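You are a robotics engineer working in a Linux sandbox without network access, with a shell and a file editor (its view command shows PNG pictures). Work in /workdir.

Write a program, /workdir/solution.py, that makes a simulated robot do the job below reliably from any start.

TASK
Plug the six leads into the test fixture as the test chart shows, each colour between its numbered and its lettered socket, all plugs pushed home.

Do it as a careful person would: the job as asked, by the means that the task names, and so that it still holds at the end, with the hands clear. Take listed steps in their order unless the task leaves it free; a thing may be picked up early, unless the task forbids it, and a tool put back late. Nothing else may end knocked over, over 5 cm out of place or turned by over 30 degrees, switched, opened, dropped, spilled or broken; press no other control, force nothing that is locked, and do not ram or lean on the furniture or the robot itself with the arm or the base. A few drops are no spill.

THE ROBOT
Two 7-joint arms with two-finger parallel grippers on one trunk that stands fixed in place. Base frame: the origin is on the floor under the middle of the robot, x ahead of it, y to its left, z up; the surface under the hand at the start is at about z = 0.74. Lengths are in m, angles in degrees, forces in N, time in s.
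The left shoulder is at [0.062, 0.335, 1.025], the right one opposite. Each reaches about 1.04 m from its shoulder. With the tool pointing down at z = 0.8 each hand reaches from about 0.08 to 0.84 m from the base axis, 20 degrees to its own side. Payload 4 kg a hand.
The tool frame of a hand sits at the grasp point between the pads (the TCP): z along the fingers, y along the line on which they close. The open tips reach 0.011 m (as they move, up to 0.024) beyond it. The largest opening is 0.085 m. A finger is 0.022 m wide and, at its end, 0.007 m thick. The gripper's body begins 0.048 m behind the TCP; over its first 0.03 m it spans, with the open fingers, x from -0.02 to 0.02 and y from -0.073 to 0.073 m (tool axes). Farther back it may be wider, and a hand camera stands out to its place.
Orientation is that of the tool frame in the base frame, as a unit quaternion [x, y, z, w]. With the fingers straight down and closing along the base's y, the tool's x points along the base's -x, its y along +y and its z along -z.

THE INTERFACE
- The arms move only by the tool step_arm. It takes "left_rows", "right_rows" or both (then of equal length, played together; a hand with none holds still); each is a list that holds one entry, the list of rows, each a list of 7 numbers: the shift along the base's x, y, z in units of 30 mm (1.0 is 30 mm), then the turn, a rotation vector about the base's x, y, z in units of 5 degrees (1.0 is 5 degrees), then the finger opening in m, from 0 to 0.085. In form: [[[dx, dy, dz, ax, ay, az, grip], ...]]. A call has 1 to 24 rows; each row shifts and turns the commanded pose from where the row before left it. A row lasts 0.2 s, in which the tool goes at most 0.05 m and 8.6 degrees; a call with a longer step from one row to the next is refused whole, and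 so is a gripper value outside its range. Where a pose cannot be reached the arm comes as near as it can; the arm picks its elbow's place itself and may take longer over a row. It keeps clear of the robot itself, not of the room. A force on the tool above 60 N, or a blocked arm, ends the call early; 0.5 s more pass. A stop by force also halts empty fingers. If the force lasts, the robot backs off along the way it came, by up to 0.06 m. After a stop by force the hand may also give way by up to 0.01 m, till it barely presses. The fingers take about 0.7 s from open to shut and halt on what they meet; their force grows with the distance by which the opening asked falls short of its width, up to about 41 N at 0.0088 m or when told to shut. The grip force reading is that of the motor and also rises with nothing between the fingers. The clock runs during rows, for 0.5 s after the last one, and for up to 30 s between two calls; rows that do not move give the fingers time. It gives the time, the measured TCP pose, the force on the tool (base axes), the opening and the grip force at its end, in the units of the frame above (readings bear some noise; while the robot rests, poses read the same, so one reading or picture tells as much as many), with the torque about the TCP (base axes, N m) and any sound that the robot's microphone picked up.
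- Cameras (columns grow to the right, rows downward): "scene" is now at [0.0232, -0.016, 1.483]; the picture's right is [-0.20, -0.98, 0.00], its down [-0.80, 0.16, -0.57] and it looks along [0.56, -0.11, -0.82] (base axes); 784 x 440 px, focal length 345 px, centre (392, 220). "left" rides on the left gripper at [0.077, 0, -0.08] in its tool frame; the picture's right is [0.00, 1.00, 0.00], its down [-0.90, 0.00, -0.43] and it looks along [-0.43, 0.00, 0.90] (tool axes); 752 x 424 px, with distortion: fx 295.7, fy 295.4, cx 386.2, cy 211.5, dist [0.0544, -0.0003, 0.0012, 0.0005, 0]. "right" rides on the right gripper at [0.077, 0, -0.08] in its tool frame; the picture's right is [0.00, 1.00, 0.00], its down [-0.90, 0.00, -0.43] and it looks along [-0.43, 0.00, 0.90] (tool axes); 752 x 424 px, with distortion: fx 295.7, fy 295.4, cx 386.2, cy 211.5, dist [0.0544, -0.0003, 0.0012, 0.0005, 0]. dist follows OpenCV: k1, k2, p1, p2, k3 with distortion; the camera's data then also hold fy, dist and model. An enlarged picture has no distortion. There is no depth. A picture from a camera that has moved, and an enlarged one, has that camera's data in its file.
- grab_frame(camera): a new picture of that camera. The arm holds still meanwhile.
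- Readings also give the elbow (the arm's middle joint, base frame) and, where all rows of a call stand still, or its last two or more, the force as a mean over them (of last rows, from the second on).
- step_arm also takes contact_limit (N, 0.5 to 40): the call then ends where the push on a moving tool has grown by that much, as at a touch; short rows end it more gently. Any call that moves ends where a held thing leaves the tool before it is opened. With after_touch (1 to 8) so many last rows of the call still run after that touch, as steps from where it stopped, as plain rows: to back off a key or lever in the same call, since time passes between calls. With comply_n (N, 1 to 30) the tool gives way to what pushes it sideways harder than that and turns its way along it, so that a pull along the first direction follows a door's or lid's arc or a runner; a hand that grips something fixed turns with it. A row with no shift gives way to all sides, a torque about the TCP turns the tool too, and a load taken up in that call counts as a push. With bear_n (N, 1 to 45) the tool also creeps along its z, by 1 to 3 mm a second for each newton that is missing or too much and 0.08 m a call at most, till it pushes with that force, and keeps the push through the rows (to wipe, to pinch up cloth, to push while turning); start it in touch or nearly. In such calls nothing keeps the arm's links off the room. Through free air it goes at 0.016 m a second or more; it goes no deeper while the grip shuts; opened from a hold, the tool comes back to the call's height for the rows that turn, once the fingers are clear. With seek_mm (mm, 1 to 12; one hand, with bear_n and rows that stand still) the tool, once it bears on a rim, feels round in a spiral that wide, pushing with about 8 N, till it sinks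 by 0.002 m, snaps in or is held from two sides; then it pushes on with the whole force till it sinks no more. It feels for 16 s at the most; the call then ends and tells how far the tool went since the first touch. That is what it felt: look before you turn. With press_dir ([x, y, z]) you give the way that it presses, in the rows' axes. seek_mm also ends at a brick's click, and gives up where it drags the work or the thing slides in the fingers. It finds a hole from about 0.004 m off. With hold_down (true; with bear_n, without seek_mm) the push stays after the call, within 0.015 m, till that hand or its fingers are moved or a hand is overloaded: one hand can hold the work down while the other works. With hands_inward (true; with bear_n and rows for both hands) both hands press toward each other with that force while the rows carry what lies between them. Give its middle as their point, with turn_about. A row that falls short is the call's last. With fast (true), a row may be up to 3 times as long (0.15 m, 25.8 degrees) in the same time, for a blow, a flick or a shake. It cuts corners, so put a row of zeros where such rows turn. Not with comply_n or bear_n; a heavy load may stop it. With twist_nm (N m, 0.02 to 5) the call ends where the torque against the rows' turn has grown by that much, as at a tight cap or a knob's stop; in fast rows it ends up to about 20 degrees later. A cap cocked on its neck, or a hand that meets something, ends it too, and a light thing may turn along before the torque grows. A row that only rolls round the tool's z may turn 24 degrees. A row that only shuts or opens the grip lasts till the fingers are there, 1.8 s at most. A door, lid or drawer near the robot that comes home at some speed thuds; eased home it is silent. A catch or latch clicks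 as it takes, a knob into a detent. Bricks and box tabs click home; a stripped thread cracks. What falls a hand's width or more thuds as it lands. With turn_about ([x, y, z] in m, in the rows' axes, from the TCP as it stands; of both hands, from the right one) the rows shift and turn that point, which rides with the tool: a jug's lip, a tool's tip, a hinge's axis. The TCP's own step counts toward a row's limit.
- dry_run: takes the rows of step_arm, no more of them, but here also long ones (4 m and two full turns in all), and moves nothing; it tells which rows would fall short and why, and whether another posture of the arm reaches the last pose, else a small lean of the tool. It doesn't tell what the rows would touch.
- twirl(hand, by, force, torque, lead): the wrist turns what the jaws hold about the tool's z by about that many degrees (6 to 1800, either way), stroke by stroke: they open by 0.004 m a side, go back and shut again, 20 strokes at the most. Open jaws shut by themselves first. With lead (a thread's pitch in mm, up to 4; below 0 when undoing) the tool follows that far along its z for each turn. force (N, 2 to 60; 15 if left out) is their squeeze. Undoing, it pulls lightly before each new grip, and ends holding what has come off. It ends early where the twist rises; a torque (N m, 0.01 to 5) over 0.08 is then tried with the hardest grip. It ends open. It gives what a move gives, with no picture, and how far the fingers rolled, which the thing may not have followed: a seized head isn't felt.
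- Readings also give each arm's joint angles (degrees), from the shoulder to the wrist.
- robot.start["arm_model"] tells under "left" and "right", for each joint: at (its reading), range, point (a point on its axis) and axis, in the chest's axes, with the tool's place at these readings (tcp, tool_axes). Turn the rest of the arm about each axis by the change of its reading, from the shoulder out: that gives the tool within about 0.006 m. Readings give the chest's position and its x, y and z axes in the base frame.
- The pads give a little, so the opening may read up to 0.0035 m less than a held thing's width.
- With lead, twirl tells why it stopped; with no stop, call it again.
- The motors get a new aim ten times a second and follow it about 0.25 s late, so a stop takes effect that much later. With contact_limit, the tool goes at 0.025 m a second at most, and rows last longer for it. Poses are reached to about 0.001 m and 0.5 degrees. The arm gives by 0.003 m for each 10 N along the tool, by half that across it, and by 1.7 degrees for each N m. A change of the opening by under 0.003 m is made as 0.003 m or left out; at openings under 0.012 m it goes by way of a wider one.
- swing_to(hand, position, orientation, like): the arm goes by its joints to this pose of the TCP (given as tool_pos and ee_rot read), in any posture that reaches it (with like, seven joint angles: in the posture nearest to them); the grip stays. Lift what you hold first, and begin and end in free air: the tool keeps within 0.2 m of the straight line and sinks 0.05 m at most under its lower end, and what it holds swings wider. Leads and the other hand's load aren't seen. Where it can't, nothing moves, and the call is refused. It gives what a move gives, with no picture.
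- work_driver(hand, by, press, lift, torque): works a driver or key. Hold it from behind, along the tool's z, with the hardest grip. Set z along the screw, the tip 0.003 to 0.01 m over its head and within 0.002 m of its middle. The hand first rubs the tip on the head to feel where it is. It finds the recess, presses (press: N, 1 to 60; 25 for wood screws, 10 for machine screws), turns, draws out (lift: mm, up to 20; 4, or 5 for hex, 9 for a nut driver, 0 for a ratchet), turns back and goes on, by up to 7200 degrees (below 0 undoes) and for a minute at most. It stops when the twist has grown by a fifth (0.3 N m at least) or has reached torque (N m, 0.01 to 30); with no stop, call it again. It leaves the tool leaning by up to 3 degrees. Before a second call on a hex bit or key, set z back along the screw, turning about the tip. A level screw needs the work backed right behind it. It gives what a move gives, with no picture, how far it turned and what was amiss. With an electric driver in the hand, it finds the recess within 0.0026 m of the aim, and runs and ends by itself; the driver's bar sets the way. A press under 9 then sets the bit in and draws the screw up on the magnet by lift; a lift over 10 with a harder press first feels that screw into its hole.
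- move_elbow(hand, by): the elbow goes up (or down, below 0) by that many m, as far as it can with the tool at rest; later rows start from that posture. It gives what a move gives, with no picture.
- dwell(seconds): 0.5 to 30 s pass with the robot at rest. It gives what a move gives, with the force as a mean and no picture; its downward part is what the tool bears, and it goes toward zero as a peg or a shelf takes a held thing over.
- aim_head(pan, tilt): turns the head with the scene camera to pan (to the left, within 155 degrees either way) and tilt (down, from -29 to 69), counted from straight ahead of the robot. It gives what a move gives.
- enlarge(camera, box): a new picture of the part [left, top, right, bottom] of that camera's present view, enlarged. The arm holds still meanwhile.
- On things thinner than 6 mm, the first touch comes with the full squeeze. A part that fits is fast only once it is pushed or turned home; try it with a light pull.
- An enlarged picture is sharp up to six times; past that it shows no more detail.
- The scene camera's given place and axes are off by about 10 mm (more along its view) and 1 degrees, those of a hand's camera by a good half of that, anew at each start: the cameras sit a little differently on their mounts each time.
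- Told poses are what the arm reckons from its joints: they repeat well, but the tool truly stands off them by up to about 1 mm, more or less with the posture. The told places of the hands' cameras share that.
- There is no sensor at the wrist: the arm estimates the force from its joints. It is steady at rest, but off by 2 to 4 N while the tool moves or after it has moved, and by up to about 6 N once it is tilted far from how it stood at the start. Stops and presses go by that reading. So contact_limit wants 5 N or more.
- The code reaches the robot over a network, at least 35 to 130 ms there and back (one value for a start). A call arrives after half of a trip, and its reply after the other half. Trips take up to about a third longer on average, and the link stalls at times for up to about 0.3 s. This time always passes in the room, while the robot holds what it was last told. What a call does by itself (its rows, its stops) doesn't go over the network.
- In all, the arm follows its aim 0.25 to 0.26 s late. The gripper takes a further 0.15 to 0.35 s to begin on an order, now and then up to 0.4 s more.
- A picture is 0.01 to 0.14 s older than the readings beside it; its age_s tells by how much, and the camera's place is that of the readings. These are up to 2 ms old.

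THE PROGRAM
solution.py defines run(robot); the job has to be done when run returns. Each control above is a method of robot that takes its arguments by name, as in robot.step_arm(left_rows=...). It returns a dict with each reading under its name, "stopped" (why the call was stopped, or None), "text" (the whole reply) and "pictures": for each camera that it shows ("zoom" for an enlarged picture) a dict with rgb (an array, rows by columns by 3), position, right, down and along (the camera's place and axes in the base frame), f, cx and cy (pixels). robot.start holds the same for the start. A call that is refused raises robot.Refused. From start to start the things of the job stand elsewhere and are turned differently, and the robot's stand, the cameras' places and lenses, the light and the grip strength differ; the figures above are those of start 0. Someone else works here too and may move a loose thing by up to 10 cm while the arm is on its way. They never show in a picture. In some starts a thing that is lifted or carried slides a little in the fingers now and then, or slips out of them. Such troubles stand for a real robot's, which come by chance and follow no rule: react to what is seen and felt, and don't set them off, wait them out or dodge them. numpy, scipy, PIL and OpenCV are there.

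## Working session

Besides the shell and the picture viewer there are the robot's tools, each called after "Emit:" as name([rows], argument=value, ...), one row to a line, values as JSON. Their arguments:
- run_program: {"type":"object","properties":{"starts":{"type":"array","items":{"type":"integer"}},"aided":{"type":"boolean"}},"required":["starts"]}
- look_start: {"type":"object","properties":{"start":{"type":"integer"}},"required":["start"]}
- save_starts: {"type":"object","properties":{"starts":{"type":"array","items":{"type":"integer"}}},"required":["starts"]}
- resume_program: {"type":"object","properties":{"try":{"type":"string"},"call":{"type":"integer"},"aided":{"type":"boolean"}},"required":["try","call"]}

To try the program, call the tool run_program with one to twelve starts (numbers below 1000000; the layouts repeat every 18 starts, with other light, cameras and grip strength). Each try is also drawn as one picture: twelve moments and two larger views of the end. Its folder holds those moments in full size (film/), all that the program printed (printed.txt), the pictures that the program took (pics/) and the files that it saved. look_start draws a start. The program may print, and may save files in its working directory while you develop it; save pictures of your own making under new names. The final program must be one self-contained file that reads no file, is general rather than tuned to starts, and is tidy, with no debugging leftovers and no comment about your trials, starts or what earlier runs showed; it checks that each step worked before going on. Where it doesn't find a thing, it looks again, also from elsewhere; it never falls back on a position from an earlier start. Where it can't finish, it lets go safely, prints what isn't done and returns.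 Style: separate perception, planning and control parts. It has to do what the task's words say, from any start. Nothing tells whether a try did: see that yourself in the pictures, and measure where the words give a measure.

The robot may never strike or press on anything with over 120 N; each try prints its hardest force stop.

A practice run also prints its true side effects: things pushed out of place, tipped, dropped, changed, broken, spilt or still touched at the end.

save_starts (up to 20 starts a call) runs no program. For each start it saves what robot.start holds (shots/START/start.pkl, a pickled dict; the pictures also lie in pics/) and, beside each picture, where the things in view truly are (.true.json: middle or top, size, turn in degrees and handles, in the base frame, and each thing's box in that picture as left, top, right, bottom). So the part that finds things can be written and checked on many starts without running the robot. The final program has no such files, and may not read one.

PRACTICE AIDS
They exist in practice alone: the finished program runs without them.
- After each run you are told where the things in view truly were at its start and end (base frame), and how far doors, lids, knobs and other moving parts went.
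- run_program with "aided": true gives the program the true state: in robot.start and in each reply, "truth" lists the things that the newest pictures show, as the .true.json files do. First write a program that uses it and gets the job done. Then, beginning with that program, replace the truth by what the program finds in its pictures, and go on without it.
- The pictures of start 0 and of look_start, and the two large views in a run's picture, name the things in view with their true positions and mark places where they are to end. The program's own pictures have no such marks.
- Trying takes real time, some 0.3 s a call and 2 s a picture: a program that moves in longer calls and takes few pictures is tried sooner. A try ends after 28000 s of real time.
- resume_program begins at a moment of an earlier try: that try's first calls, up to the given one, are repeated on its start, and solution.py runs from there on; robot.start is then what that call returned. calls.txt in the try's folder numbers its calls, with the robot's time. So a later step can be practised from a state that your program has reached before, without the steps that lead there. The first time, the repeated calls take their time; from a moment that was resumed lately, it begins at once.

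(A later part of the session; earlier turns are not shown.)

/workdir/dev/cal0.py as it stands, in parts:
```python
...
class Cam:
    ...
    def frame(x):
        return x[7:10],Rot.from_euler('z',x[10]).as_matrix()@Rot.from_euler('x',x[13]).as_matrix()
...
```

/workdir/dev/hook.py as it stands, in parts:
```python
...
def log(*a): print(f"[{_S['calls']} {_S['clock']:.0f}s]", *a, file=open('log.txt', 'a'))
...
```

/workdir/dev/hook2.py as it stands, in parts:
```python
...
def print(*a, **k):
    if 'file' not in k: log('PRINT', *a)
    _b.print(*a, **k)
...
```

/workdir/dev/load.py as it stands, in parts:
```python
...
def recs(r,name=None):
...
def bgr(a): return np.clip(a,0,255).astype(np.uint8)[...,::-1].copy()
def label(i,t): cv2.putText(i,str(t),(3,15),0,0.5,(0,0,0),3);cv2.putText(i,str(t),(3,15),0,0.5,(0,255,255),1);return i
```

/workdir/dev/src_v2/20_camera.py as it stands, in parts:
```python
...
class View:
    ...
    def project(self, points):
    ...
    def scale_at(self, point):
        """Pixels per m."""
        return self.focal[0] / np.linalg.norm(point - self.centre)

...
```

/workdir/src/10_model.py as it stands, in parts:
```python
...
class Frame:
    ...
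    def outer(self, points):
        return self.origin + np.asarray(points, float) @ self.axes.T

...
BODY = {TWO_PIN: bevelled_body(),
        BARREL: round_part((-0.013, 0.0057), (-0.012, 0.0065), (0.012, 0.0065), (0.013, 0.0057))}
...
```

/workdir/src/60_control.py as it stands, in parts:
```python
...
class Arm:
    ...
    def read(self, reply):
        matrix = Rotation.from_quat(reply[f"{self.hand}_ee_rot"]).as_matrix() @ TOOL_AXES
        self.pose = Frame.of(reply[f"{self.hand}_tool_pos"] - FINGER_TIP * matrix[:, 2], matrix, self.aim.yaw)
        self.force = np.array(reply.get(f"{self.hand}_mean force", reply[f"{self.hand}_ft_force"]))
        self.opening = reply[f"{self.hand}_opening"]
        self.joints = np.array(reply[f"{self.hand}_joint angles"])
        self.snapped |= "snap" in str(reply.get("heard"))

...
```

Emit:
run_program(starts=[0,1,2,3,4,5,7,8,9,10,12,13], aided=true)

```text
start 0: the program ran to its end; ended at 1199 s after 687 calls; force stops 0; side effects: none; picture: runs/014_start0/film.png
truly, at the start (base frame, m): red test lead middle [0.412, 0.153, 0.742]; red two-pin plug middle [0.555, 0.213, 0.746], turned -78.0 degrees; red barrel plug middle [0.566, 0.154, 0.746], turned -78.0 degrees; white test lead middle [0.445, 0.043, 0.744]; white two-pin plug middle [0.597, 0.088, 0.746], turned -86.0 degrees; white barrel plug middle [0.597, 0.028, 0.747], turned -84.0 degrees; orange test lead middle [0.504, -0.007, 0.743]; orange two-pin plug middle [0.657, -0.025, 0.746], turned -103.0 degrees; orange barrel plug middle [0.64, -0.082, 0.746], turned -108.0 degrees; yellow test lead middle [0.515, -0.246, 0.743]; yellow two-pin plug middle [0.642, -0.156, 0.746], turned -66.0 degrees; yellow barrel plug middle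 [0.666, -0.212, 0.746], turned -66.0 degrees; black test lead middle [0.395, -0.239, 0.741]; black two-pin plug middle [0.537, -0.177, 0.746], turned -77.0 degrees; black barrel plug middle [0.55, -0.236, 0.746], turned -77.0 degrees; blue test lead middle [0.515, -0.369, 0.743]
truly, at the end (base frame, m): red test lead middle [0.624, -0.161, 0.774]; red two-pin plug middle [0.714, 0.02, 0.79], turned -90.0 degrees; red barrel plug middle [0.713, -0.33, 0.79], turned -91.0 degrees; white test lead middle [0.58, -0.063, 0.759]; white two-pin plug middle [0.714, 0.065, 0.79], turned -90.0 degrees; white barrel plug middle [0.713, -0.195, 0.79], turned -90.0 degrees; orange test lead middle [0.593, -0.134, 0.762]; orange two-pin plug middle [0.713, -0.07, 0.79], turned -90.0 degrees; orange barrel plug middle [0.713, -0.284, 0.79], turned -92.0 degrees; yellow test lead middle [0.591, -0.022, 0.761]; yellow two-pin plug middle [0.714, 0.155, 0.79], turned -89.0 degrees; yellow barrel plug middle [0.713, -0.15, 0.79], turned -89.0 degrees; black test lead middle [0.595, -0.188, 0.76]; black two-pin plug middle [0.714, -0.025, 0.79], turned -90.0 degrees; black barrel plug middle [0.713, -0.375, 0.789], turned -90.0 degrees; blue test lead middle [0.622, -0.07, 0.77]
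orange two-pin plug: it slipped in the fingers
All twelve plugs are home.

start 1: the program ran to its end; ended at 1493 s after 899 calls; force stops 0; side effects: none; picture: runs/014_start1/film.png
truly, at the start (base frame, m): red test lead middle [0.412, 0.348, 0.743]; red two-pin plug middle [0.565, 0.318, 0.746], turned -112.0 degrees; red barrel plug middle [0.541, 0.263, 0.746], turned -112.0 degrees; white test lead middle [0.396, 0.157, 0.743]; white two-pin plug middle [0.547, 0.196, 0.746], turned -86.0 degrees; white barrel plug middle [0.549, 0.136, 0.746], turned -86.0 degrees; orange test lead middle [0.426, 0.012, 0.743]; orange two-pin plug middle [0.576, 0.053, 0.746], turned -86.0 degrees; orange barrel plug middle [0.58, -0.007, 0.746], turned -86.0 degrees; yellow test lead middle [0.432, -0.102, 0.743]; yellow two-pin plug middle [0.576, -0.046, 0.746], turned -80.0 degrees; yellow barrel plug middle [0.587, -0.105, 0.746], turned -82.0 degrees; black test lead middle [0.417, -0.164, 0.743]; black two-pin plug middle [0.571, -0.174, 0.746], turned -100.0 degrees; black barrel plug middle [0.557, -0.233, 0.746], turned -109.0 degrees; blue test lead middle [0.454, -0.249, 0.744]
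truly, at the end (base frame, m): red test lead middle [0.571, -0.051, 0.772]; red two-pin plug middle [0.664, 0.12, 0.79], turned -90.0 degrees; red barrel plug middle [0.663, -0.229, 0.79], turned -77.0 degrees; white test lead middle [0.529, 0.042, 0.761]; white two-pin plug middle [0.664, 0.165, 0.79], turned -90.0 degrees; white barrel plug middle [0.663, -0.095, 0.79], turned -90.0 degrees; orange test lead middle [0.526, -0.061, 0.757]; orange two-pin plug middle [0.664, 0.03, 0.79], turned -90.0 degrees; orange barrel plug middle [0.663, -0.184, 0.79], turned -93.0 degrees; yellow test lead middle [0.492, 0.102, 0.755]; yellow two-pin plug middle [0.664, 0.254, 0.79], turned -89.0 degrees; yellow barrel plug middle [0.511, -0.139, 0.748], turned -151.0 degrees; black test lead middle [0.546, -0.114, 0.761]; black two-pin plug middle [0.663, 0.074, 0.79], turned -87.0 degrees; black barrel plug middle [0.663, -0.275, 0.79], turned -90.0 degrees; blue test lead middle [0.528, -0.202, 0.759]
yellow barrel plug: the fingers came down on something
yellow barrel plug: the fingers came down on something
yellow barrel plug: the fingers came down on something
yellow barrel plug: the fingers came down on something
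yellow barrel plug: the fingers came down on something
black barrel plug: it does not sit in the fingers as it was taken
black two-pin plug: it has moved
yellow barrel plug: it has moved
yellow barrel plug: the right hand did not get where it was sent
Not plugged in: yellow barrel, blue two-pin

start 2: the program ran to its end; ended at 1018 s after 584 calls; force stops 0; side effects: none; picture: runs/014_start2/film.png
truly, at the start (base frame, m): red test lead middle [0.351, 0.268, 0.743]; red two-pin plug middle [0.482, 0.351, 0.746], turned -67.0 degrees; red barrel plug middle [0.504, 0.295, 0.746], turned -67.0 degrees; white test lead middle [0.427, 0.189, 0.743]; white two-pin plug middle [0.578, 0.23, 0.746], turned -87.0 degrees; white barrel plug middle [0.579, 0.17, 0.746], turned -87.0 degrees; orange test lead middle [0.382, 0.075, 0.743]; orange two-pin plug middle [0.535, 0.104, 0.746], turned -90.0 degrees; orange barrel plug middle [0.534, 0.044, 0.746], turned -90.0 degrees; yellow test lead middle [0.41, -0.017, 0.743]; yellow two-pin plug middle [0.565, -0.006, 0.746], turned -97.0 degrees; yellow barrel plug middle [0.557, -0.066, 0.746], turned -97.0 degrees; black test lead middle [0.339, -0.152, 0.743]; black two-pin plug middle [0.489, -0.113, 0.746], turned -86.0 degrees; black barrel plug middle [0.492, -0.173, 0.746], turned -86.0 degrees; blue test lead middle [0.427, -0.215, 0.743]
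truly, at the end (base frame, m): red test lead middle [0.528, -0.005, 0.774]; red two-pin plug middle [0.614, 0.17, 0.79], turned -90.0 degrees; red barrel plug middle [0.613, -0.18, 0.79], turned -90.0 degrees; white test lead middle [0.484, 0.11, 0.759]; white two-pin plug middle [0.614, 0.215, 0.79], turned -90.0 degrees; white barrel plug middle [0.613, -0.045, 0.79], turned -91.0 degrees; orange test lead middle [0.476, -0.021, 0.757]; orange two-pin plug middle [0.614, 0.08, 0.79], turned -90.0 degrees; orange barrel plug middle [0.613, -0.135, 0.79], turned -90.0 degrees; yellow test lead middle [0.486, 0.141, 0.761]; yellow two-pin plug middle [0.614, 0.305, 0.79], turned -90.0 degrees; yellow barrel plug middle [0.613, 0.0, 0.79], turned -90.0 degrees; black test lead middle [0.494, -0.042, 0.763]; black two-pin plug middle [0.614, 0.125, 0.79], turned -90.0 degrees; black barrel plug middle [0.613, -0.225, 0.79], turned -91.0 degrees; blue test lead middle [0.525, 0.084, 0.775]
All twelve plugs are home.

start 3: the program ran to its end; ended at 1816 s after 1005 calls; force stops 0; side effects: none; picture: runs/014_start3/film.png
truly, at the start (base frame, m): red test lead middle [0.274, 0.308, 0.744]; red two-pin plug middle [0.407, 0.403, 0.746], turned -63.0 degrees; red barrel plug middle [0.412, 0.347, 0.746], turned -59.0 degrees; white test lead middle [0.341, 0.263, 0.743]; white two-pin plug middle [0.49, 0.301, 0.746], turned -87.0 degrees; white barrel plug middle [0.496, 0.241, 0.746], turned -91.0 degrees; orange test lead middle [0.317, 0.215, 0.744]; orange two-pin plug middle [0.466, 0.176, 0.746], turned -113.0 degrees; orange barrel plug middle [0.445, 0.126, 0.746], turned -119.0 degrees; yellow test lead middle [0.344,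 0.009, 0.743]; yellow two-pin plug middle [0.486, 0.073, 0.746], turned -77.0 degrees; yellow barrel plug middle [0.499, 0.014, 0.746], turned -77.0 degrees; black test lead middle [0.328, -0.134, 0.744]; black two-pin plug middle [0.47, -0.073, 0.746], turned -82.0 degrees; black barrel plug middle [0.484, -0.131, 0.746], turned -82.0 degrees; blue test lead middle [0.331, -0.186, 0.744]
truly, at the end (base frame, m): red test lead middle [0.479, 0.049, 0.784]; red two-pin plug middle [0.564, 0.22, 0.79], turned -89.0 degrees; red barrel plug middle [0.563, -0.13, 0.79], turned -91.0 degrees; white test lead middle [0.465, 0.131, 0.777]; white two-pin plug middle [0.564, 0.265, 0.79], turned -90.0 degrees; white barrel plug middle [0.563, 0.005, 0.79], turned -91.0 degrees; orange test lead middle [0.428, 0.04, 0.757]; orange two-pin plug middle [0.564, 0.13, 0.79], turned -90.0 degrees; orange barrel plug middle [0.563, -0.085, 0.789], turned -91.0 degrees; yellow test lead middle [0.443, 0.189, 0.765]; yellow two-pin plug middle [0.564, 0.355, 0.79], turned -88.0 degrees; yellow barrel plug middle [0.562, 0.05, 0.789], turned -90.0 degrees; black test lead middle [0.446, -0.001, 0.76]; black two-pin plug middle [0.564, 0.175, 0.79], turned -90.0 degrees; black barrel plug middle [0.563, -0.175, 0.79], turned -91.0 degrees; blue test lead middle [0.425, 0.056, 0.768]
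yellow barrel plug: the left hand did not get where it was sent
blue barrel plug: the fingers came down on something
blue barrel plug: the fingers came down on something
blue barrel plug: the fingers came down on something
blue barrel plug: the fingers came down on something
blue barrel plug: the fingers came down on something
blue two-pin plug: the arm cannot follow the way to it
blue two-pin plug: it has moved
blue two-pin plug: it has moved
Not plugged in: blue two-pin

start 4: the program ran to its end; ended at 1257 s after 722 calls; force stops 0; side effects: none; picture: runs/014_start4/film.png
truly, at the start (base frame, m): red test lead middle [0.411, 0.43, 0.743]; red two-pin plug middle [0.565, 0.408, 0.746], turned -109.0 degrees; red barrel plug middle [0.545, 0.352, 0.746], turned -109.0 degrees; white test lead middle [0.325, 0.243, 0.742]; white two-pin plug middle [0.48, 0.231, 0.746], turned -106.0 degrees; white barrel plug middle [0.463, 0.173, 0.746], turned -106.0 degrees; orange test lead middle [0.395, 0.122, 0.743]; orange two-pin plug middle [0.55, 0.115, 0.746], turned -104.0 degrees; orange barrel plug middle [0.535, 0.057, 0.746], turned -104.0 degrees; yellow test lead middle [0.387, -0.05, 0.743]; yellow two-pin plug middle [0.532, 0.0, 0.746], turned -83.0 degrees; yellow barrel plug middle [0.543, -0.059, 0.746], turned -82.0 degrees; black test lead middle [0.294, -0.074, 0.741]; black two-pin plug middle [0.443, -0.027, 0.746], turned -84.0 degrees; black barrel plug middle [0.448, -0.087, 0.746], turned -84.0 degrees; blue test lead middle [0.318, -0.201, 0.742]
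truly, at the end (base frame, m): red test lead middle [0.519, -0.002, 0.769]; red two-pin plug middle [0.614, 0.17, 0.79], turned -90.0 degrees; red barrel plug middle [0.613, -0.18, 0.79], turned -91.0 degrees; white test lead middle [0.482, 0.103, 0.761]; white two-pin plug middle [0.613, 0.215, 0.79], turned -90.0 degrees; white barrel plug middle [0.613, -0.045, 0.79], turned -90.0 degrees; orange test lead middle [0.476, -0.009, 0.762]; orange two-pin plug middle [0.614, 0.08, 0.79], turned -90.0 degrees; orange barrel plug middle [0.613, -0.135, 0.79], turned -91.0 degrees; yellow test lead middle [0.486, 0.142, 0.761]; yellow two-pin plug middle [0.614, 0.305, 0.79], turned -89.0 degrees; yellow barrel plug middle [0.613, 0.0, 0.79], turned -90.0 degrees; black test lead middle [0.497, -0.058, 0.763]; black two-pin plug middle [0.614, 0.125, 0.79], turned -90.0 degrees; black barrel plug middle [0.613, -0.225, 0.79], turned -91.0 degrees; blue test lead middle [0.449, -0.025, 0.774]
blue two-pin plug: the arm cannot follow the way to it
blue two-pin plug: it has moved
blue two-pin plug: it has moved
Not plugged in: blue two-pin

start 5: the program ran to its end; ended at 1657 s after 963 calls; force stops 0; side effects: none; picture: runs/014_start5/film.png
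truly, at the start (base frame, m): red test lead middle [0.475, 0.394, 0.743]; red two-pin plug middle [0.626, 0.36, 0.746], turned -114.0 degrees; red barrel plug middle [0.601, 0.305, 0.746], turned -114.0 degrees; white test lead middle [0.476, 0.205, 0.743]; white two-pin plug middle [0.63, 0.18, 0.746], turned -111.0 degrees; white barrel plug middle [0.608, 0.124, 0.746], turned -111.0 degrees; orange test lead middle [0.455, 0.048, 0.743]; orange two-pin plug middle [0.609, 0.067, 0.746], turned -94.0 degrees; orange barrel plug middle [0.604, 0.007, 0.746], turned -94.0 degrees; yellow test lead middle [0.427, -0.038, 0.743]; yellow two-pin plug middle [0.582, -0.045, 0.746], turned -104.0 degrees; yellow barrel plug middle [0.567, -0.103, 0.746], turned -104.0 degrees; black test lead middle [0.326, -0.088, 0.739]; black two-pin plug middle [0.491, -0.064, 0.747], turned -85.0 degrees; black barrel plug middle [0.458, -0.089, 0.746], turned -72.0 degrees; blue test lead middle [0.466, -0.201, 0.743]
truly, at the end (base frame, m): red test lead middle [0.579, -0.046, 0.772]; red two-pin plug middle [0.664, 0.12, 0.79], turned -89.0 degrees; red barrel plug middle [0.65, -0.226, 0.747], turned -15.0 degrees; white test lead middle [0.537, 0.057, 0.761]; white two-pin plug middle [0.664, 0.165, 0.79], turned -90.0 degrees; white barrel plug middle [0.663, -0.095, 0.79], turned -91.0 degrees; orange test lead middle [0.548, -0.037, 0.762]; orange two-pin plug middle [0.664, 0.03, 0.79], turned -91.0 degrees; orange barrel plug middle [0.663, -0.185, 0.79], turned -91.0 degrees; yellow test lead middle [0.539, 0.082, 0.762]; yellow two-pin plug middle [0.664, 0.255, 0.79], turned -90.0 degrees; yellow barrel plug middle [0.663, -0.05, 0.79], turned -89.0 degrees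; black test lead middle [0.543, -0.101, 0.764]; black two-pin plug middle [0.664, 0.075, 0.79], turned -90.0 degrees; black barrel plug middle [0.662, -0.275, 0.79], turned -90.0 degrees; blue test lead middle [0.566, 0.027, 0.772]
black two-pin plug: the fingers shut to 30.8 mm
red barrel plug: the fingers shut to 0.0 mm
Not plugged in: red barrel

start 7: the program ran to its end; ended at 1583 s after 955 calls; force stops 0; side effects: none; picture: runs/014_start7/film.png
truly, at the start (base frame, m): red test lead middle [0.456, 0.296, 0.743]; red two-pin plug middle [0.611, 0.29, 0.746], turned -104.0 degrees; red barrel plug middle [0.596, 0.231, 0.746], turned -104.0 degrees; white test lead middle [0.493, 0.118, 0.743]; white two-pin plug middle [0.633, 0.188, 0.746], turned -76.0 degrees; white barrel plug middle [0.647, 0.131, 0.746], turned -76.0 degrees; orange test lead middle [0.519, 0.093, 0.745]; orange two-pin plug middle [0.684, 0.075, 0.746], turned -103.0 degrees; orange barrel plug middle [0.643, 0.023, 0.746], turned -100.0 degrees; yellow test lead middle [0.525, -0.092, 0.743]; yellow two-pin plug middle [0.667, -0.046, 0.746], turned -74.0 degrees; yellow barrel plug middle [0.683, -0.103, 0.746], turned -74.0 degrees; black test lead middle [0.427, -0.102, 0.742]; black two-pin plug middle [0.58, -0.073, 0.746], turned -90.0 degrees; black barrel plug middle [0.579, -0.133, 0.746], turned -90.0 degrees; blue test lead middle [0.528, -0.246, 0.743]
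truly, at the end (base frame, m): red test lead middle [0.641, -0.069, 0.783]; red two-pin plug middle [0.713, 0.12, 0.79], turned -90.0 degrees; red barrel plug middle [0.713, -0.23, 0.79], turned -90.0 degrees; white test lead middle [0.581, 0.038, 0.757]; white two-pin plug middle [0.714, 0.165, 0.79], turned -90.0 degrees; white barrel plug middle [0.712, -0.095, 0.79], turned -90.0 degrees; orange test lead middle [0.575, -0.058, 0.76]; orange two-pin plug middle [0.714, 0.03, 0.79], turned -90.0 degrees; orange barrel plug middle [0.713, -0.185, 0.79], turned -91.0 degrees; yellow test lead middle [0.612, 0.056, 0.763]; yellow two-pin plug middle [0.714, 0.255, 0.79], turned -89.0 degrees; yellow barrel plug middle [0.713, -0.05, 0.79], turned -89.0 degrees; black test lead middle [0.615, -0.076, 0.758]; black two-pin plug middle [0.714, 0.075, 0.79], turned -90.0 degrees; black barrel plug middle [0.712, -0.275, 0.79], turned -92.0 degrees; blue test lead middle [0.566, -0.112, 0.751]
blue two-pin plug: the arm cannot follow the way to it
blue two-pin plug: the arm cannot follow the way to it
black barrel plug: it does not sit in the fingers as it was taken
black barrel plug: it does not sit in the fingers as it was taken
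black barrel plug: it does not sit in the fingers as it was taken
blue two-pin plug: the arm cannot follow the way to it
blue two-pin plug: the arm cannot follow the way to it
Not plugged in: blue two-pin

start 8: the program ran to its end; ended at 944 s after 542 calls; force stops 0; side effects: none; picture: runs/014_start8/film.png
truly, at the start (base frame, m): red test lead middle [0.416, 0.25, 0.743]; red two-pin plug middle [0.571, 0.246, 0.746], turned -102.0 degrees; red barrel plug middle [0.557, 0.188, 0.746], turned -102.0 degrees; white test lead middle [0.388, 0.133, 0.743]; white two-pin plug middle [0.543, 0.13, 0.746], turned -102.0 degrees; white barrel plug middle [0.53, 0.072, 0.746], turned -102.0 degrees; orange test lead middle [0.392, -0.093, 0.745]; orange two-pin plug middle [0.525, -0.004, 0.746], turned -67.0 degrees; orange barrel plug middle [0.535, -0.055, 0.746], turned -69.0 degrees; yellow test lead middle [0.377, -0.109, 0.743]; yellow two-pin plug middle [0.535, -0.13, 0.746], turned -105.0 degrees; yellow barrel plug middle [0.507, -0.184, 0.746], turned -102.0 degrees; black test lead middle [0.431, -0.28, 0.743]; black two-pin plug middle [0.578, -0.229, 0.746], turned -82.0 degrees; black barrel plug middle [0.586, -0.289, 0.746], turned -82.0 degrees; blue test lead middle [0.399, -0.45, 0.743]
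truly, at the end (base frame, m): red test lead middle [0.524, -0.155, 0.774]; red two-pin plug middle [0.614, 0.02, 0.79], turned -90.0 degrees; red barrel plug middle [0.613, -0.33, 0.79], turned -90.0 degrees; white test lead middle [0.482, -0.048, 0.758]; white two-pin plug middle [0.614, 0.065, 0.79], turned -90.0 degrees; white barrel plug middle [0.612, -0.195, 0.79], turned -91.0 degrees; orange test lead middle [0.474, -0.175, 0.757]; orange two-pin plug middle [0.614, -0.07, 0.79], turned -90.0 degrees; orange barrel plug middle [0.612, -0.285, 0.79], turned -91.0 degrees; yellow test lead middle [0.485, -0.008, 0.761]; yellow two-pin plug middle [0.614, 0.155, 0.79], turned -90.0 degrees; yellow barrel plug middle [0.613, -0.15, 0.79], turned -90.0 degrees; black test lead middle [0.495, -0.202, 0.761]; black two-pin plug middle [0.614, -0.025, 0.79], turned -90.0 degrees; black barrel plug middle [0.613, -0.375, 0.79], turned -91.0 degrees; blue test lead middle [0.526, -0.065, 0.773]
All twelve plugs are home.

start 9: the program ran to its end; ended at 1883 s after 1024 calls; force stops 0; side effects: none; picture: runs/014_start9/film.png
truly, at the start (base frame, m): red test lead middle [0.424, 0.472, 0.743]; red two-pin plug middle [0.576, 0.439, 0.746], turned -113.0 degrees; red barrel plug middle [0.551, 0.384, 0.746], turned -113.0 degrees; white test lead middle [0.418, 0.209, 0.743]; white two-pin plug middle [0.551, 0.289, 0.746], turned -70.0 degrees; white barrel plug middle [0.571, 0.233, 0.746], turned -70.0 degrees; orange test lead middle [0.4, 0.101, 0.743]; orange two-pin plug middle [0.532, 0.183, 0.746], turned -69.0 degrees; orange barrel plug middle [0.552, 0.126, 0.746], turned -69.0 degrees; yellow test lead middle [0.412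, -0.05, 0.744]; yellow two-pin plug middle [0.53, 0.046, 0.746], turned -68.0 degrees; yellow barrel plug middle [0.564, -0.004, 0.746], turned -61.0 degrees; black test lead middle [0.368, -0.034, 0.745]; black two-pin plug middle [0.522, -0.081, 0.747], turned -109.0 degrees; black barrel plug middle [0.485, -0.124, 0.747], turned -124.0 degrees; blue test lead middle [0.393, -0.171, 0.743]
truly, at the end (base frame, m): red test lead middle [0.53, 0.046, 0.773]; red two-pin plug middle [0.614, 0.22, 0.79], turned -90.0 degrees; red barrel plug middle [0.613, -0.13, 0.79], turned -90.0 degrees; white test lead middle [0.505, 0.176, 0.76]; white two-pin plug middle [0.614, 0.265, 0.79], turned -90.0 degrees; white barrel plug middle [0.613, 0.005, 0.79], turned -91.0 degrees; orange test lead middle [0.532, 0.094, 0.763]; orange two-pin plug middle [0.614, 0.13, 0.79], turned -90.0 degrees; orange barrel plug middle [0.613, -0.085, 0.79], turned -91.0 degrees; yellow test lead middle [0.502, 0.196, 0.762]; yellow two-pin plug middle [0.614, 0.355, 0.79], turned -89.0 degrees; yellow barrel plug middle [0.613, 0.05, 0.79], turned -91.0 degrees; black test lead middle [0.524, 0.04, 0.77]; black two-pin plug middle [0.549, 0.125, 0.752], turned -124.0 degrees; black barrel plug middle [0.613, -0.174, 0.79], turned -93.0 degrees; blue test lead middle [0.538, 0.127, 0.779]
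yellow barrel plug: it slipped in the fingers
yellow barrel plug: it slipped in the fingers
black two-pin plug: it has moved
black two-pin plug: the fingers shut to 0.0 mm
black two-pin plug: it has moved
Not plugged in: black two-pin

start 10: the program ran to its end; ended at 938 s after 534 calls; force stops 0; side effects: none; picture: runs/014_start10/film.png
truly, at the start (base frame, m): red test lead middle [0.429, 0.326, 0.743]; red two-pin plug middle [0.583, 0.303, 0.746], turned -110.0 degrees; red barrel plug middle [0.562, 0.247, 0.746], turned -110.0 degrees; white test lead middle [0.407, 0.073, 0.743]; white two-pin plug middle [0.557, 0.141, 0.746], turned -76.0 degrees; white barrel plug middle [0.549, 0.087, 0.746], turned -69.0 degrees; orange test lead middle [0.389, 0.033, 0.743]; orange two-pin plug middle [0.543, 0.043, 0.747], turned -94.0 degrees; orange barrel plug middle [0.536, -0.016, 0.746], turned -99.0 degrees; yellow test lead middle [0.432, -0.192, 0.743]; yellow two-pin plug middle [0.538, -0.077, 0.746], turned -53.0 degrees; yellow barrel plug middle [0.57, -0.127, 0.746], turned -56.0 degrees; black test lead middle [0.399, -0.262, 0.744]; black two-pin plug middle [0.552, -0.207, 0.746], turned -76.0 degrees; black barrel plug middle [0.546, -0.264, 0.746], turned -77.0 degrees; blue test lead middle [0.397, -0.381, 0.743]
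truly, at the end (base frame, m): red test lead middle [0.523, -0.1, 0.773]; red two-pin plug middle [0.614, 0.07, 0.79], turned -90.0 degrees; red barrel plug middle [0.613, -0.28, 0.789], turned -90.0 degrees; white test lead middle [0.485, -0.021, 0.761]; white two-pin plug middle [0.614, 0.115, 0.79], turned -90.0 degrees; white barrel plug middle [0.613, -0.145, 0.79], turned -91.0 degrees; orange test lead middle [0.485, -0.111, 0.759]; orange two-pin plug middle [0.614, -0.02, 0.79], turned -91.0 degrees; orange barrel plug middle [0.613, -0.235, 0.79], turned -90.0 degrees; yellow test lead middle [0.489, 0.037, 0.757]; yellow two-pin plug middle [0.613, 0.205, 0.79], turned -90.0 degrees; yellow barrel plug middle [0.613, -0.1, 0.79], turned -90.0 degrees; black test lead middle [0.494, -0.15, 0.762]; black two-pin plug middle [0.614, 0.025, 0.79], turned -90.0 degrees; black barrel plug middle [0.613, -0.325, 0.79], turned -91.0 degrees; blue test lead middle [0.53, -0.016, 0.779]
All twelve plugs are home.

start 12: the program ran to its end; ended at 1439 s after 909 calls; force stops 0; side effects: none; picture: runs/014_start12/film.png
truly, at the start (base frame, m): red test lead middle [0.479, 0.257, 0.744]; red two-pin plug middle [0.594, 0.363, 0.746], turned -61.0 degrees; red barrel plug middle [0.622, 0.312, 0.746], turned -61.0 degrees; white test lead middle [0.459, 0.238, 0.744]; white two-pin plug middle [0.611, 0.234, 0.747], turned -107.0 degrees; white barrel plug middle [0.604, 0.175, 0.746], turned -103.0 degrees; orange test lead middle [0.442, -0.017, 0.743]; orange two-pin plug middle [0.578, 0.058, 0.746], turned -72.0 degrees; orange barrel plug middle [0.596, 0.001, 0.746], turned -72.0 degrees; yellow test lead middle [0.454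, -0.116, 0.743]; yellow two-pin plug middle [0.594, -0.05, 0.746], turned -74.0 degrees; yellow barrel plug middle [0.608, -0.108, 0.746], turned -77.0 degrees; black test lead middle [0.42, -0.162, 0.744]; black two-pin plug middle [0.576, -0.149, 0.747], turned -92.0 degrees; black barrel plug middle [0.567, -0.204, 0.746], turned -100.0 degrees; blue test lead middle [0.409, -0.242, 0.743]
truly, at the end (base frame, m): red test lead middle [0.561, -0.044, 0.778]; red two-pin plug middle [0.664, 0.12, 0.79], turned -90.0 degrees; red barrel plug middle [0.663, -0.23, 0.791], turned -89.0 degrees; white test lead middle [0.58, 0.037, 0.766]; white two-pin plug middle [0.664, 0.165, 0.79], turned -89.0 degrees; white barrel plug middle [0.663, -0.095, 0.79], turned -91.0 degrees; orange test lead middle [0.571, -0.02, 0.771]; orange two-pin plug middle [0.664, 0.03, 0.79], turned -90.0 degrees; orange barrel plug middle [0.663, -0.185, 0.79], turned -92.0 degrees; yellow test lead middle [0.557, 0.089, 0.76]; yellow two-pin plug middle [0.664, 0.255, 0.79], turned -89.0 degrees; yellow barrel plug middle [0.663, -0.05, 0.79], turned -90.0 degrees; black test lead middle [0.566, -0.071, 0.783]; black two-pin plug middle [0.664, 0.075, 0.79], turned -90.0 degrees; black barrel plug middle [0.663, -0.275, 0.79], turned -91.0 degrees; blue test lead middle [0.577, 0.039, 0.787]
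white barrel plug: it has moved
All twelve plugs are home.

start 13: the program ran to its end; ended at 1437 s after 852 calls; force stops 0; side effects: none; picture: runs/014_start13/film.png
truly, at the start (base frame, m): red test lead middle [0.281, 0.149, 0.742]; red two-pin plug middle [0.413, 0.23, 0.746], turned -70.0 degrees; red barrel plug middle [0.433, 0.174, 0.746], turned -70.0 degrees; white test lead middle [0.366, 0.205, 0.746]; white two-pin plug middle [0.517, 0.183, 0.746], turned -108.0 degrees; white barrel plug middle [0.497, 0.126, 0.746], turned -108.0 degrees; orange test lead middle [0.308, 0.031, 0.744]; orange two-pin plug middle [0.441, 0.076, 0.746], turned -94.0 degrees; orange barrel plug middle [0.475, 0.004, 0.747], turned -93.0 degrees; yellow test lead middle [0.364, -0.01, 0.743]; yellow two-pin plug middle [0.514, -0.045, 0.746], turned -116.0 degrees; yellow barrel plug middle [0.489, -0.1, 0.746], turned -111.0 degrees; black test lead middle [0.307, -0.252, 0.744]; black two-pin plug middle [0.427, -0.153, 0.746], turned -63.0 degrees; black barrel plug middle [0.455, -0.205, 0.747], turned -66.0 degrees; blue test lead middle [0.313, -0.234, 0.744]
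truly, at the end (base frame, m): red test lead middle [0.467, -0.029, 0.771]; red two-pin plug middle [0.563, 0.12, 0.79], turned -90.0 degrees; red barrel plug middle [0.563, -0.23, 0.79], turned -92.0 degrees; white test lead middle [0.425, 0.037, 0.76]; white two-pin plug middle [0.563, 0.165, 0.79], turned -90.0 degrees; white barrel plug middle [0.563, -0.095, 0.79], turned -90.0 degrees; orange test lead middle [0.426, -0.072, 0.761]; orange two-pin plug middle [0.564, 0.03, 0.79], turned -90.0 degrees; orange barrel plug middle [0.563, -0.185, 0.789], turned -91.0 degrees; yellow test lead middle [0.45, 0.066, 0.766]; yellow two-pin plug middle [0.564, 0.255, 0.79], turned -89.0 degrees; yellow barrel plug middle [0.563, -0.05, 0.79], turned -89.0 degrees; black test lead middle [0.443, -0.102, 0.764]; black two-pin plug middle [0.564, 0.075, 0.79], turned -90.0 degrees; black barrel plug middle [0.563, -0.275, 0.79], turned -91.0 degrees; blue test lead middle [0.495, 0.045, 0.782]
black two-pin plug: the right hand did not get where it was sent
All twelve plugs are home.
```

```bash
cd /workdir; cat > dev/turns.py <<'E'
import sys,re,glob
def turns(r):
    out=[];cur=None
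    for l in open(f'/workdir/runs/{r}/log.txt'):
        w=l.split()
        if '=====' in l:
            cur=dict(call=int(w[0][1:]),n=('k' if w[4]=='black' else w[4][0])+w[5][0].upper(),h=w[3][0],f='',lines=[]);out.append(cur)
        if cur is None: continue
        cur['lines'].append(l)
        if 'measure_plug' in l and 'None' not in l:
            a=[float(x) for x in re.search(r'\| (.*?)\)',l).group(1).split()]
            if abs(a[1])>8: cur['f']+=f'p{a[1]:.0f}'
            if abs(a[2])>12: cur['f']+=f'r{a[2]:.0f}'
        if '] grasp' in l and '[0. 0. 0.]' not in l: cur['f']+='e'
        if 'stay=True' in l: cur['f']+='s'
        if 'resting_pose' in l: cur['f']+='R'
        if 'TRAPPED' in l: cur['f']+='T'
        if '] plug_in' in l and 'raised' not in l: cur['f']+='+' if 'snap' in l else '-'
        if '] press_home' in l and 'raised' not in l: cur['f']+='P+' if 'snap' in l else 'P-'
        if 'PRINT' in l and 'plug:' in l: cur['f']+='!'+''.join(x[0] for x in l.split('plug: ')[1].split()[-3:])
        if 'SOCKET' in l: cur['f']+=f'<{w[3]}{w[4][0]}>'
        if 'MISSING' in l: cur['f']+='?'
    return out
if __name__=='__main__':
    if len(sys.argv)==2:
        for d in sorted(glob.glob(f'/workdir/runs/{sys.argv[1]}_*'),key=lambda d:int(d.split('start')[1])):
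            r=d.split('/')[-1];print(r[9:]+':',*[(f"{i}." if t['f']!='+' else '')+t['n']+(':'+t['f'] if t['f']!='+' else '') for i,t in enumerate(turns(r))])
    else:
        T=turns(sys.argv[1])
        for i in eval(sys.argv[2]):
            for l in T[i]['lines']:
                if 'ORDER' not in l and 'cord_on -' not in l and 'raised' not in l and not ('fit_plug 3' in l): print(l.rstrip()[:int(sys.argv[3]) if len(sys.argv)>3 else 210])
E
python3 dev/turns.py 014; grep -h real runs/014*/log.txt | tr '\n' ' '; cat /tmp/b.txt | cut -c1-120
```

```text
0: 0.oT:!itf oT wT yT yB bB oB 7.kT:s 8.kT:s kT 10.kB:s wB bT 13.kB:T kB rT 16.rB:R 17.rB:R rB
1: wT oT yT 3.kT:T oB 5.yB:s 6.yB:s!dos 7.yB:e!dos 8.yB:e!dos rT rB bB 12.yB:e!dos 13.yB:e!dos wB 15.bT:T 16.bT:T 17.bT:T 18.bT:T 19.bT:T 20.kB:R!iwt kB 22.kT:se 23.kT:r24se!ihm 24.kT:se 25.kT:p-10+ 26.yB:e!ihm 27.yB:!iws 28.yB:s
2: oT wT yT kT oB 5.yB:s 6.yB:s 7.yB:R 8.yB:e+ bB wB bT rT kB rB
3: oT wT yT oB 4.yB:T 5.yB:sR!iws 6.yB:T 7.yB:T 8.yB:T 9.yB:T 10.yB:T 11.yB:T 12.yB:T yB wB rT kT kB 18.bB:e!dos rB 20.bB:e!dos 21.bB:e!dos 22.bB:e!dos 23.bB:e!dos 24.bB:e-P+ 25.bT:!wti 26.bT:R 27.bT:T 28.bT:R 29.bT:r-88!ihm 30.bT:r-88!ihm 31.bT:r-88
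4: yB wT 2.rT:R rT kB oB oT 7.yT:e+ kT bB rB wB 12.bT:!wti 13.bT:R 14.bT:R 15.bT:R 16.bT:R 17.bT:p-9R 18.bT:p-24r-78!ihm 19.bT:p-24r-78!ihm
5: oT bB wT yT bT 5.yB:T 6.yB:T 7.yB:T 8.yB:p-8T 9.yB:T 10.yB:T yB kB 13.kT:s!t3m 14.kT:r24eR kT oB 17.wB:e+ 18.rT:R 19.rT:T 20.rT:R 21.rT:T 22.rT:R 23.rT:R rT 25.rB:-P-P-!t0m<Ee>
7: bB oB wT oT kT yT 6.yB:-P+ 7.bT:R 8.bT:T 9.bT:R 10.bT:!wti wB rT 13.bT:!wti 14.kB:eT 15.kB:R!iwt 16.kB:p-23R!iwt 17.kB:R!iwt 18.kB:p-19+ 19.rB:R 20.rB:R 21.rB:R 22.rB:R 23.rB:R 24.rB:R rB 26.bT:!wti 27.bT:!wti
8: wT yT yB kB oB oT kT 7.wB:e+ bB 9.bT:-P+ rT rB
9: wT yT 2.yB:!itf 3.yB:!itf yB kB oB 7.oT:s oT bB 10.bT:eR 11.kT:p-12eR 12.kT:p-10r61R 13.kT:p-12r75T 14.kT:p-14r79R 15.kT:p-15r84R bT wB 18.rT:R 19.rT:R 20.rT:T 21.rT:T 22.rT:T 23.rT:R 24.rT:R 25.rT:R rT rB 28.kT:p29r89!ihm 29.kT:p30r-89!t0m 30.kT:p-10r50e!ihm
10: yB oB kB oT wB wT 6.yT:s 7.yT:s yT rT 10.kT:e+ bB bT rB
12: wT oT yT oB yB kB 6.kT:p-10R 7.kT:p-8+ bB 9.wB:e!ihm 10.wB:e+ 11.bT:T 12.bT:T 13.bT:T 14.bT:T 15.bT:T 16.bT:T 17.bT:T 18.bT:T 19.bT:T 20.bT:s 21.bT:T bT rT 24.rB:-P+
13: oB kB yB 3.kT:sR!iws oT wB wT rT 8.rB:e+ 9.yT:eR 10.yT:e+ 11.kT:e+ bB 13.bT:T 14.bT:T 15.bT:T 16.bT:T 17.bT:T 18.bT:T 19.bT:T 20.bT:T 21.bT:T 22.bT:s bT
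[687 1199s] real 2248 [899 1493s] real 2624 [534 937s] real 1812 [909 1439s] real 2640 [852 1436s] real 2622 [584 1018s] real 1925 [1005 1816s] real 3190 [722 1256s] real 2236 [963 1641s] real 2879 [955 1582s] real 2898 [542 944s] real 1786 [1024 1883s] real 3343 9 259 old 0 NEW blab wrong[-81, -131, 8] q0.4
9 312 old 1 NEW blab wrong[-80, -129, 8] q0.4
9 376 old 0 NEW blab wrong[-80, -129, 8] q0.4
9 385 old 1 NEW blab wrong[-80, -129, 8] q0.4
9 394 old 0 NEW blab wrong[-80, -129, 8] q0.4
9 403 old 1 NEW blab wrong[-80, -129, 8] q0.4
9 442 old 0 NEW blab wrong[-80, -129, 8] q0.4
9 451 old 1 NEW blab wrong[-80, -129, 8] q0.4
9 466 old 0 NEW blab wrong[-80, -129, 8] q0.4
9 487 old 1 NEW blab wrong[-79, -128, 7] q0.4
9 543 old 1 NEW
9 661 old 1 NEW yelb wrong[-21, -71, 7] q0.6 yelt wrong[-101, 184, 9] q0.8
9 711 old 1 NEW
9 744 old 1 NEW blab wrong[-79, -102, 7] q0.2
9 777 old 1 NEW blab wrong[-79, -102, 7] q0.3 yelb wrong[-21, -70, 6] q0.8 yelt wrong[-107, 125, 11] q0.8
9 820 old 1 NEW blab wrong[-80, -106, 7] q0.2 yelb wrong[-92, -14, 7] q0.8 yelt wrong[-106, 124, 11] q0.8
9 852 old 1 NEW blab wrong[-81, -105, 7] q0.2
9 897 old 1 NEW blab wrong[-75, -92, 7] q0.2
9 943 old 2 NEW blab wrong[-76, -92, 7] q0.2
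9 977 old 1 NEW blab wrong[-76, -92, 7] q0.2
9 1114 old 1 NEW blab wrong[-73, -90, 7] q0.4
10 64 old 1 NEW
10 198 old 1 NEW orab wrong[-70, 44, 7] q0.6
10 234 old 2 NEW orab wrong[-69, 44, 7] q0.6
10 266 old 1 NEW orab wrong[-67, 44, 7] q0.6
10 417 old 2 NEW orab wrong[-62, 35, 6] q0.6 orat wrong[-61, 66, 6] q0.7
11 303 old 0 NEW blab wrong[-172, -120, 7] q0.4 blat wrong[-147, -66, 7] q0.5
11 359 old 0 NEW blab wrong[-172, -120, 7] q0.4 blat wrong[-147, -66, 7] q0.6
12 349 old 0 NEW whib wrong[-89, 119, 7] q0.4
12 382 old 1 NEW whib wrong[-88, 119, 7] q0.5
12 928 old 1 NEW
12 988 old 1 NEW blat miss[-90, -89, 14]
14 64 old 1 NEW
14 500 old 1 NEW
15 788 old 1 NEW yelb wrong[-146, 30, 14] q0.7
15 816 old 2 NEW
15 881 old 1 NEW
```

```bash
cd /workdir && cat > dev/trap.py <<'E'
exec(open('/workdir/dev/load.py').read())
ims=[]
for d in sorted(glob.glob('/workdir/runs/'+sys.argv[1]+'_*')):
    r=os.path.basename(d);seen=Counter()
    for n,c,(a,k,res),T in recs(r,'cord_on'):
        s,p=a
        if not res: continue
        seen[p.name]+=1
        if seen[p.name] not in (1,4): continue
        i=bgr(s.view.rgb)
        cv2.polylines(i,[cv2.convexHull(np.int32(s.view.project(p.frame.outer(BODY[p.kind]))*16))],True,(255,0,255),1,cv2.LINE_AA,4)
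        m=s.view.project(p.frame.origin);rr=int(0.035*s.view.scale_at(p.frame.origin))
        ims.append(label(cv2.resize(cv2.getRectSubPix(i,(2*rr,2*rr),tuple(map(float,m))),(240,240),interpolation=cv2.INTER_AREA),f'{r[9:]}:{c}'))
while len(ims)%7: ims.append(ims[0]*0)
cv2.imwrite('/workdir/dev/a.png',np.vstack([np.hstack(ims[i:i+7]) for i in range(0,len(ims),7)]))
E
python3 dev/trap.py 014
```

```text
(no output)
```

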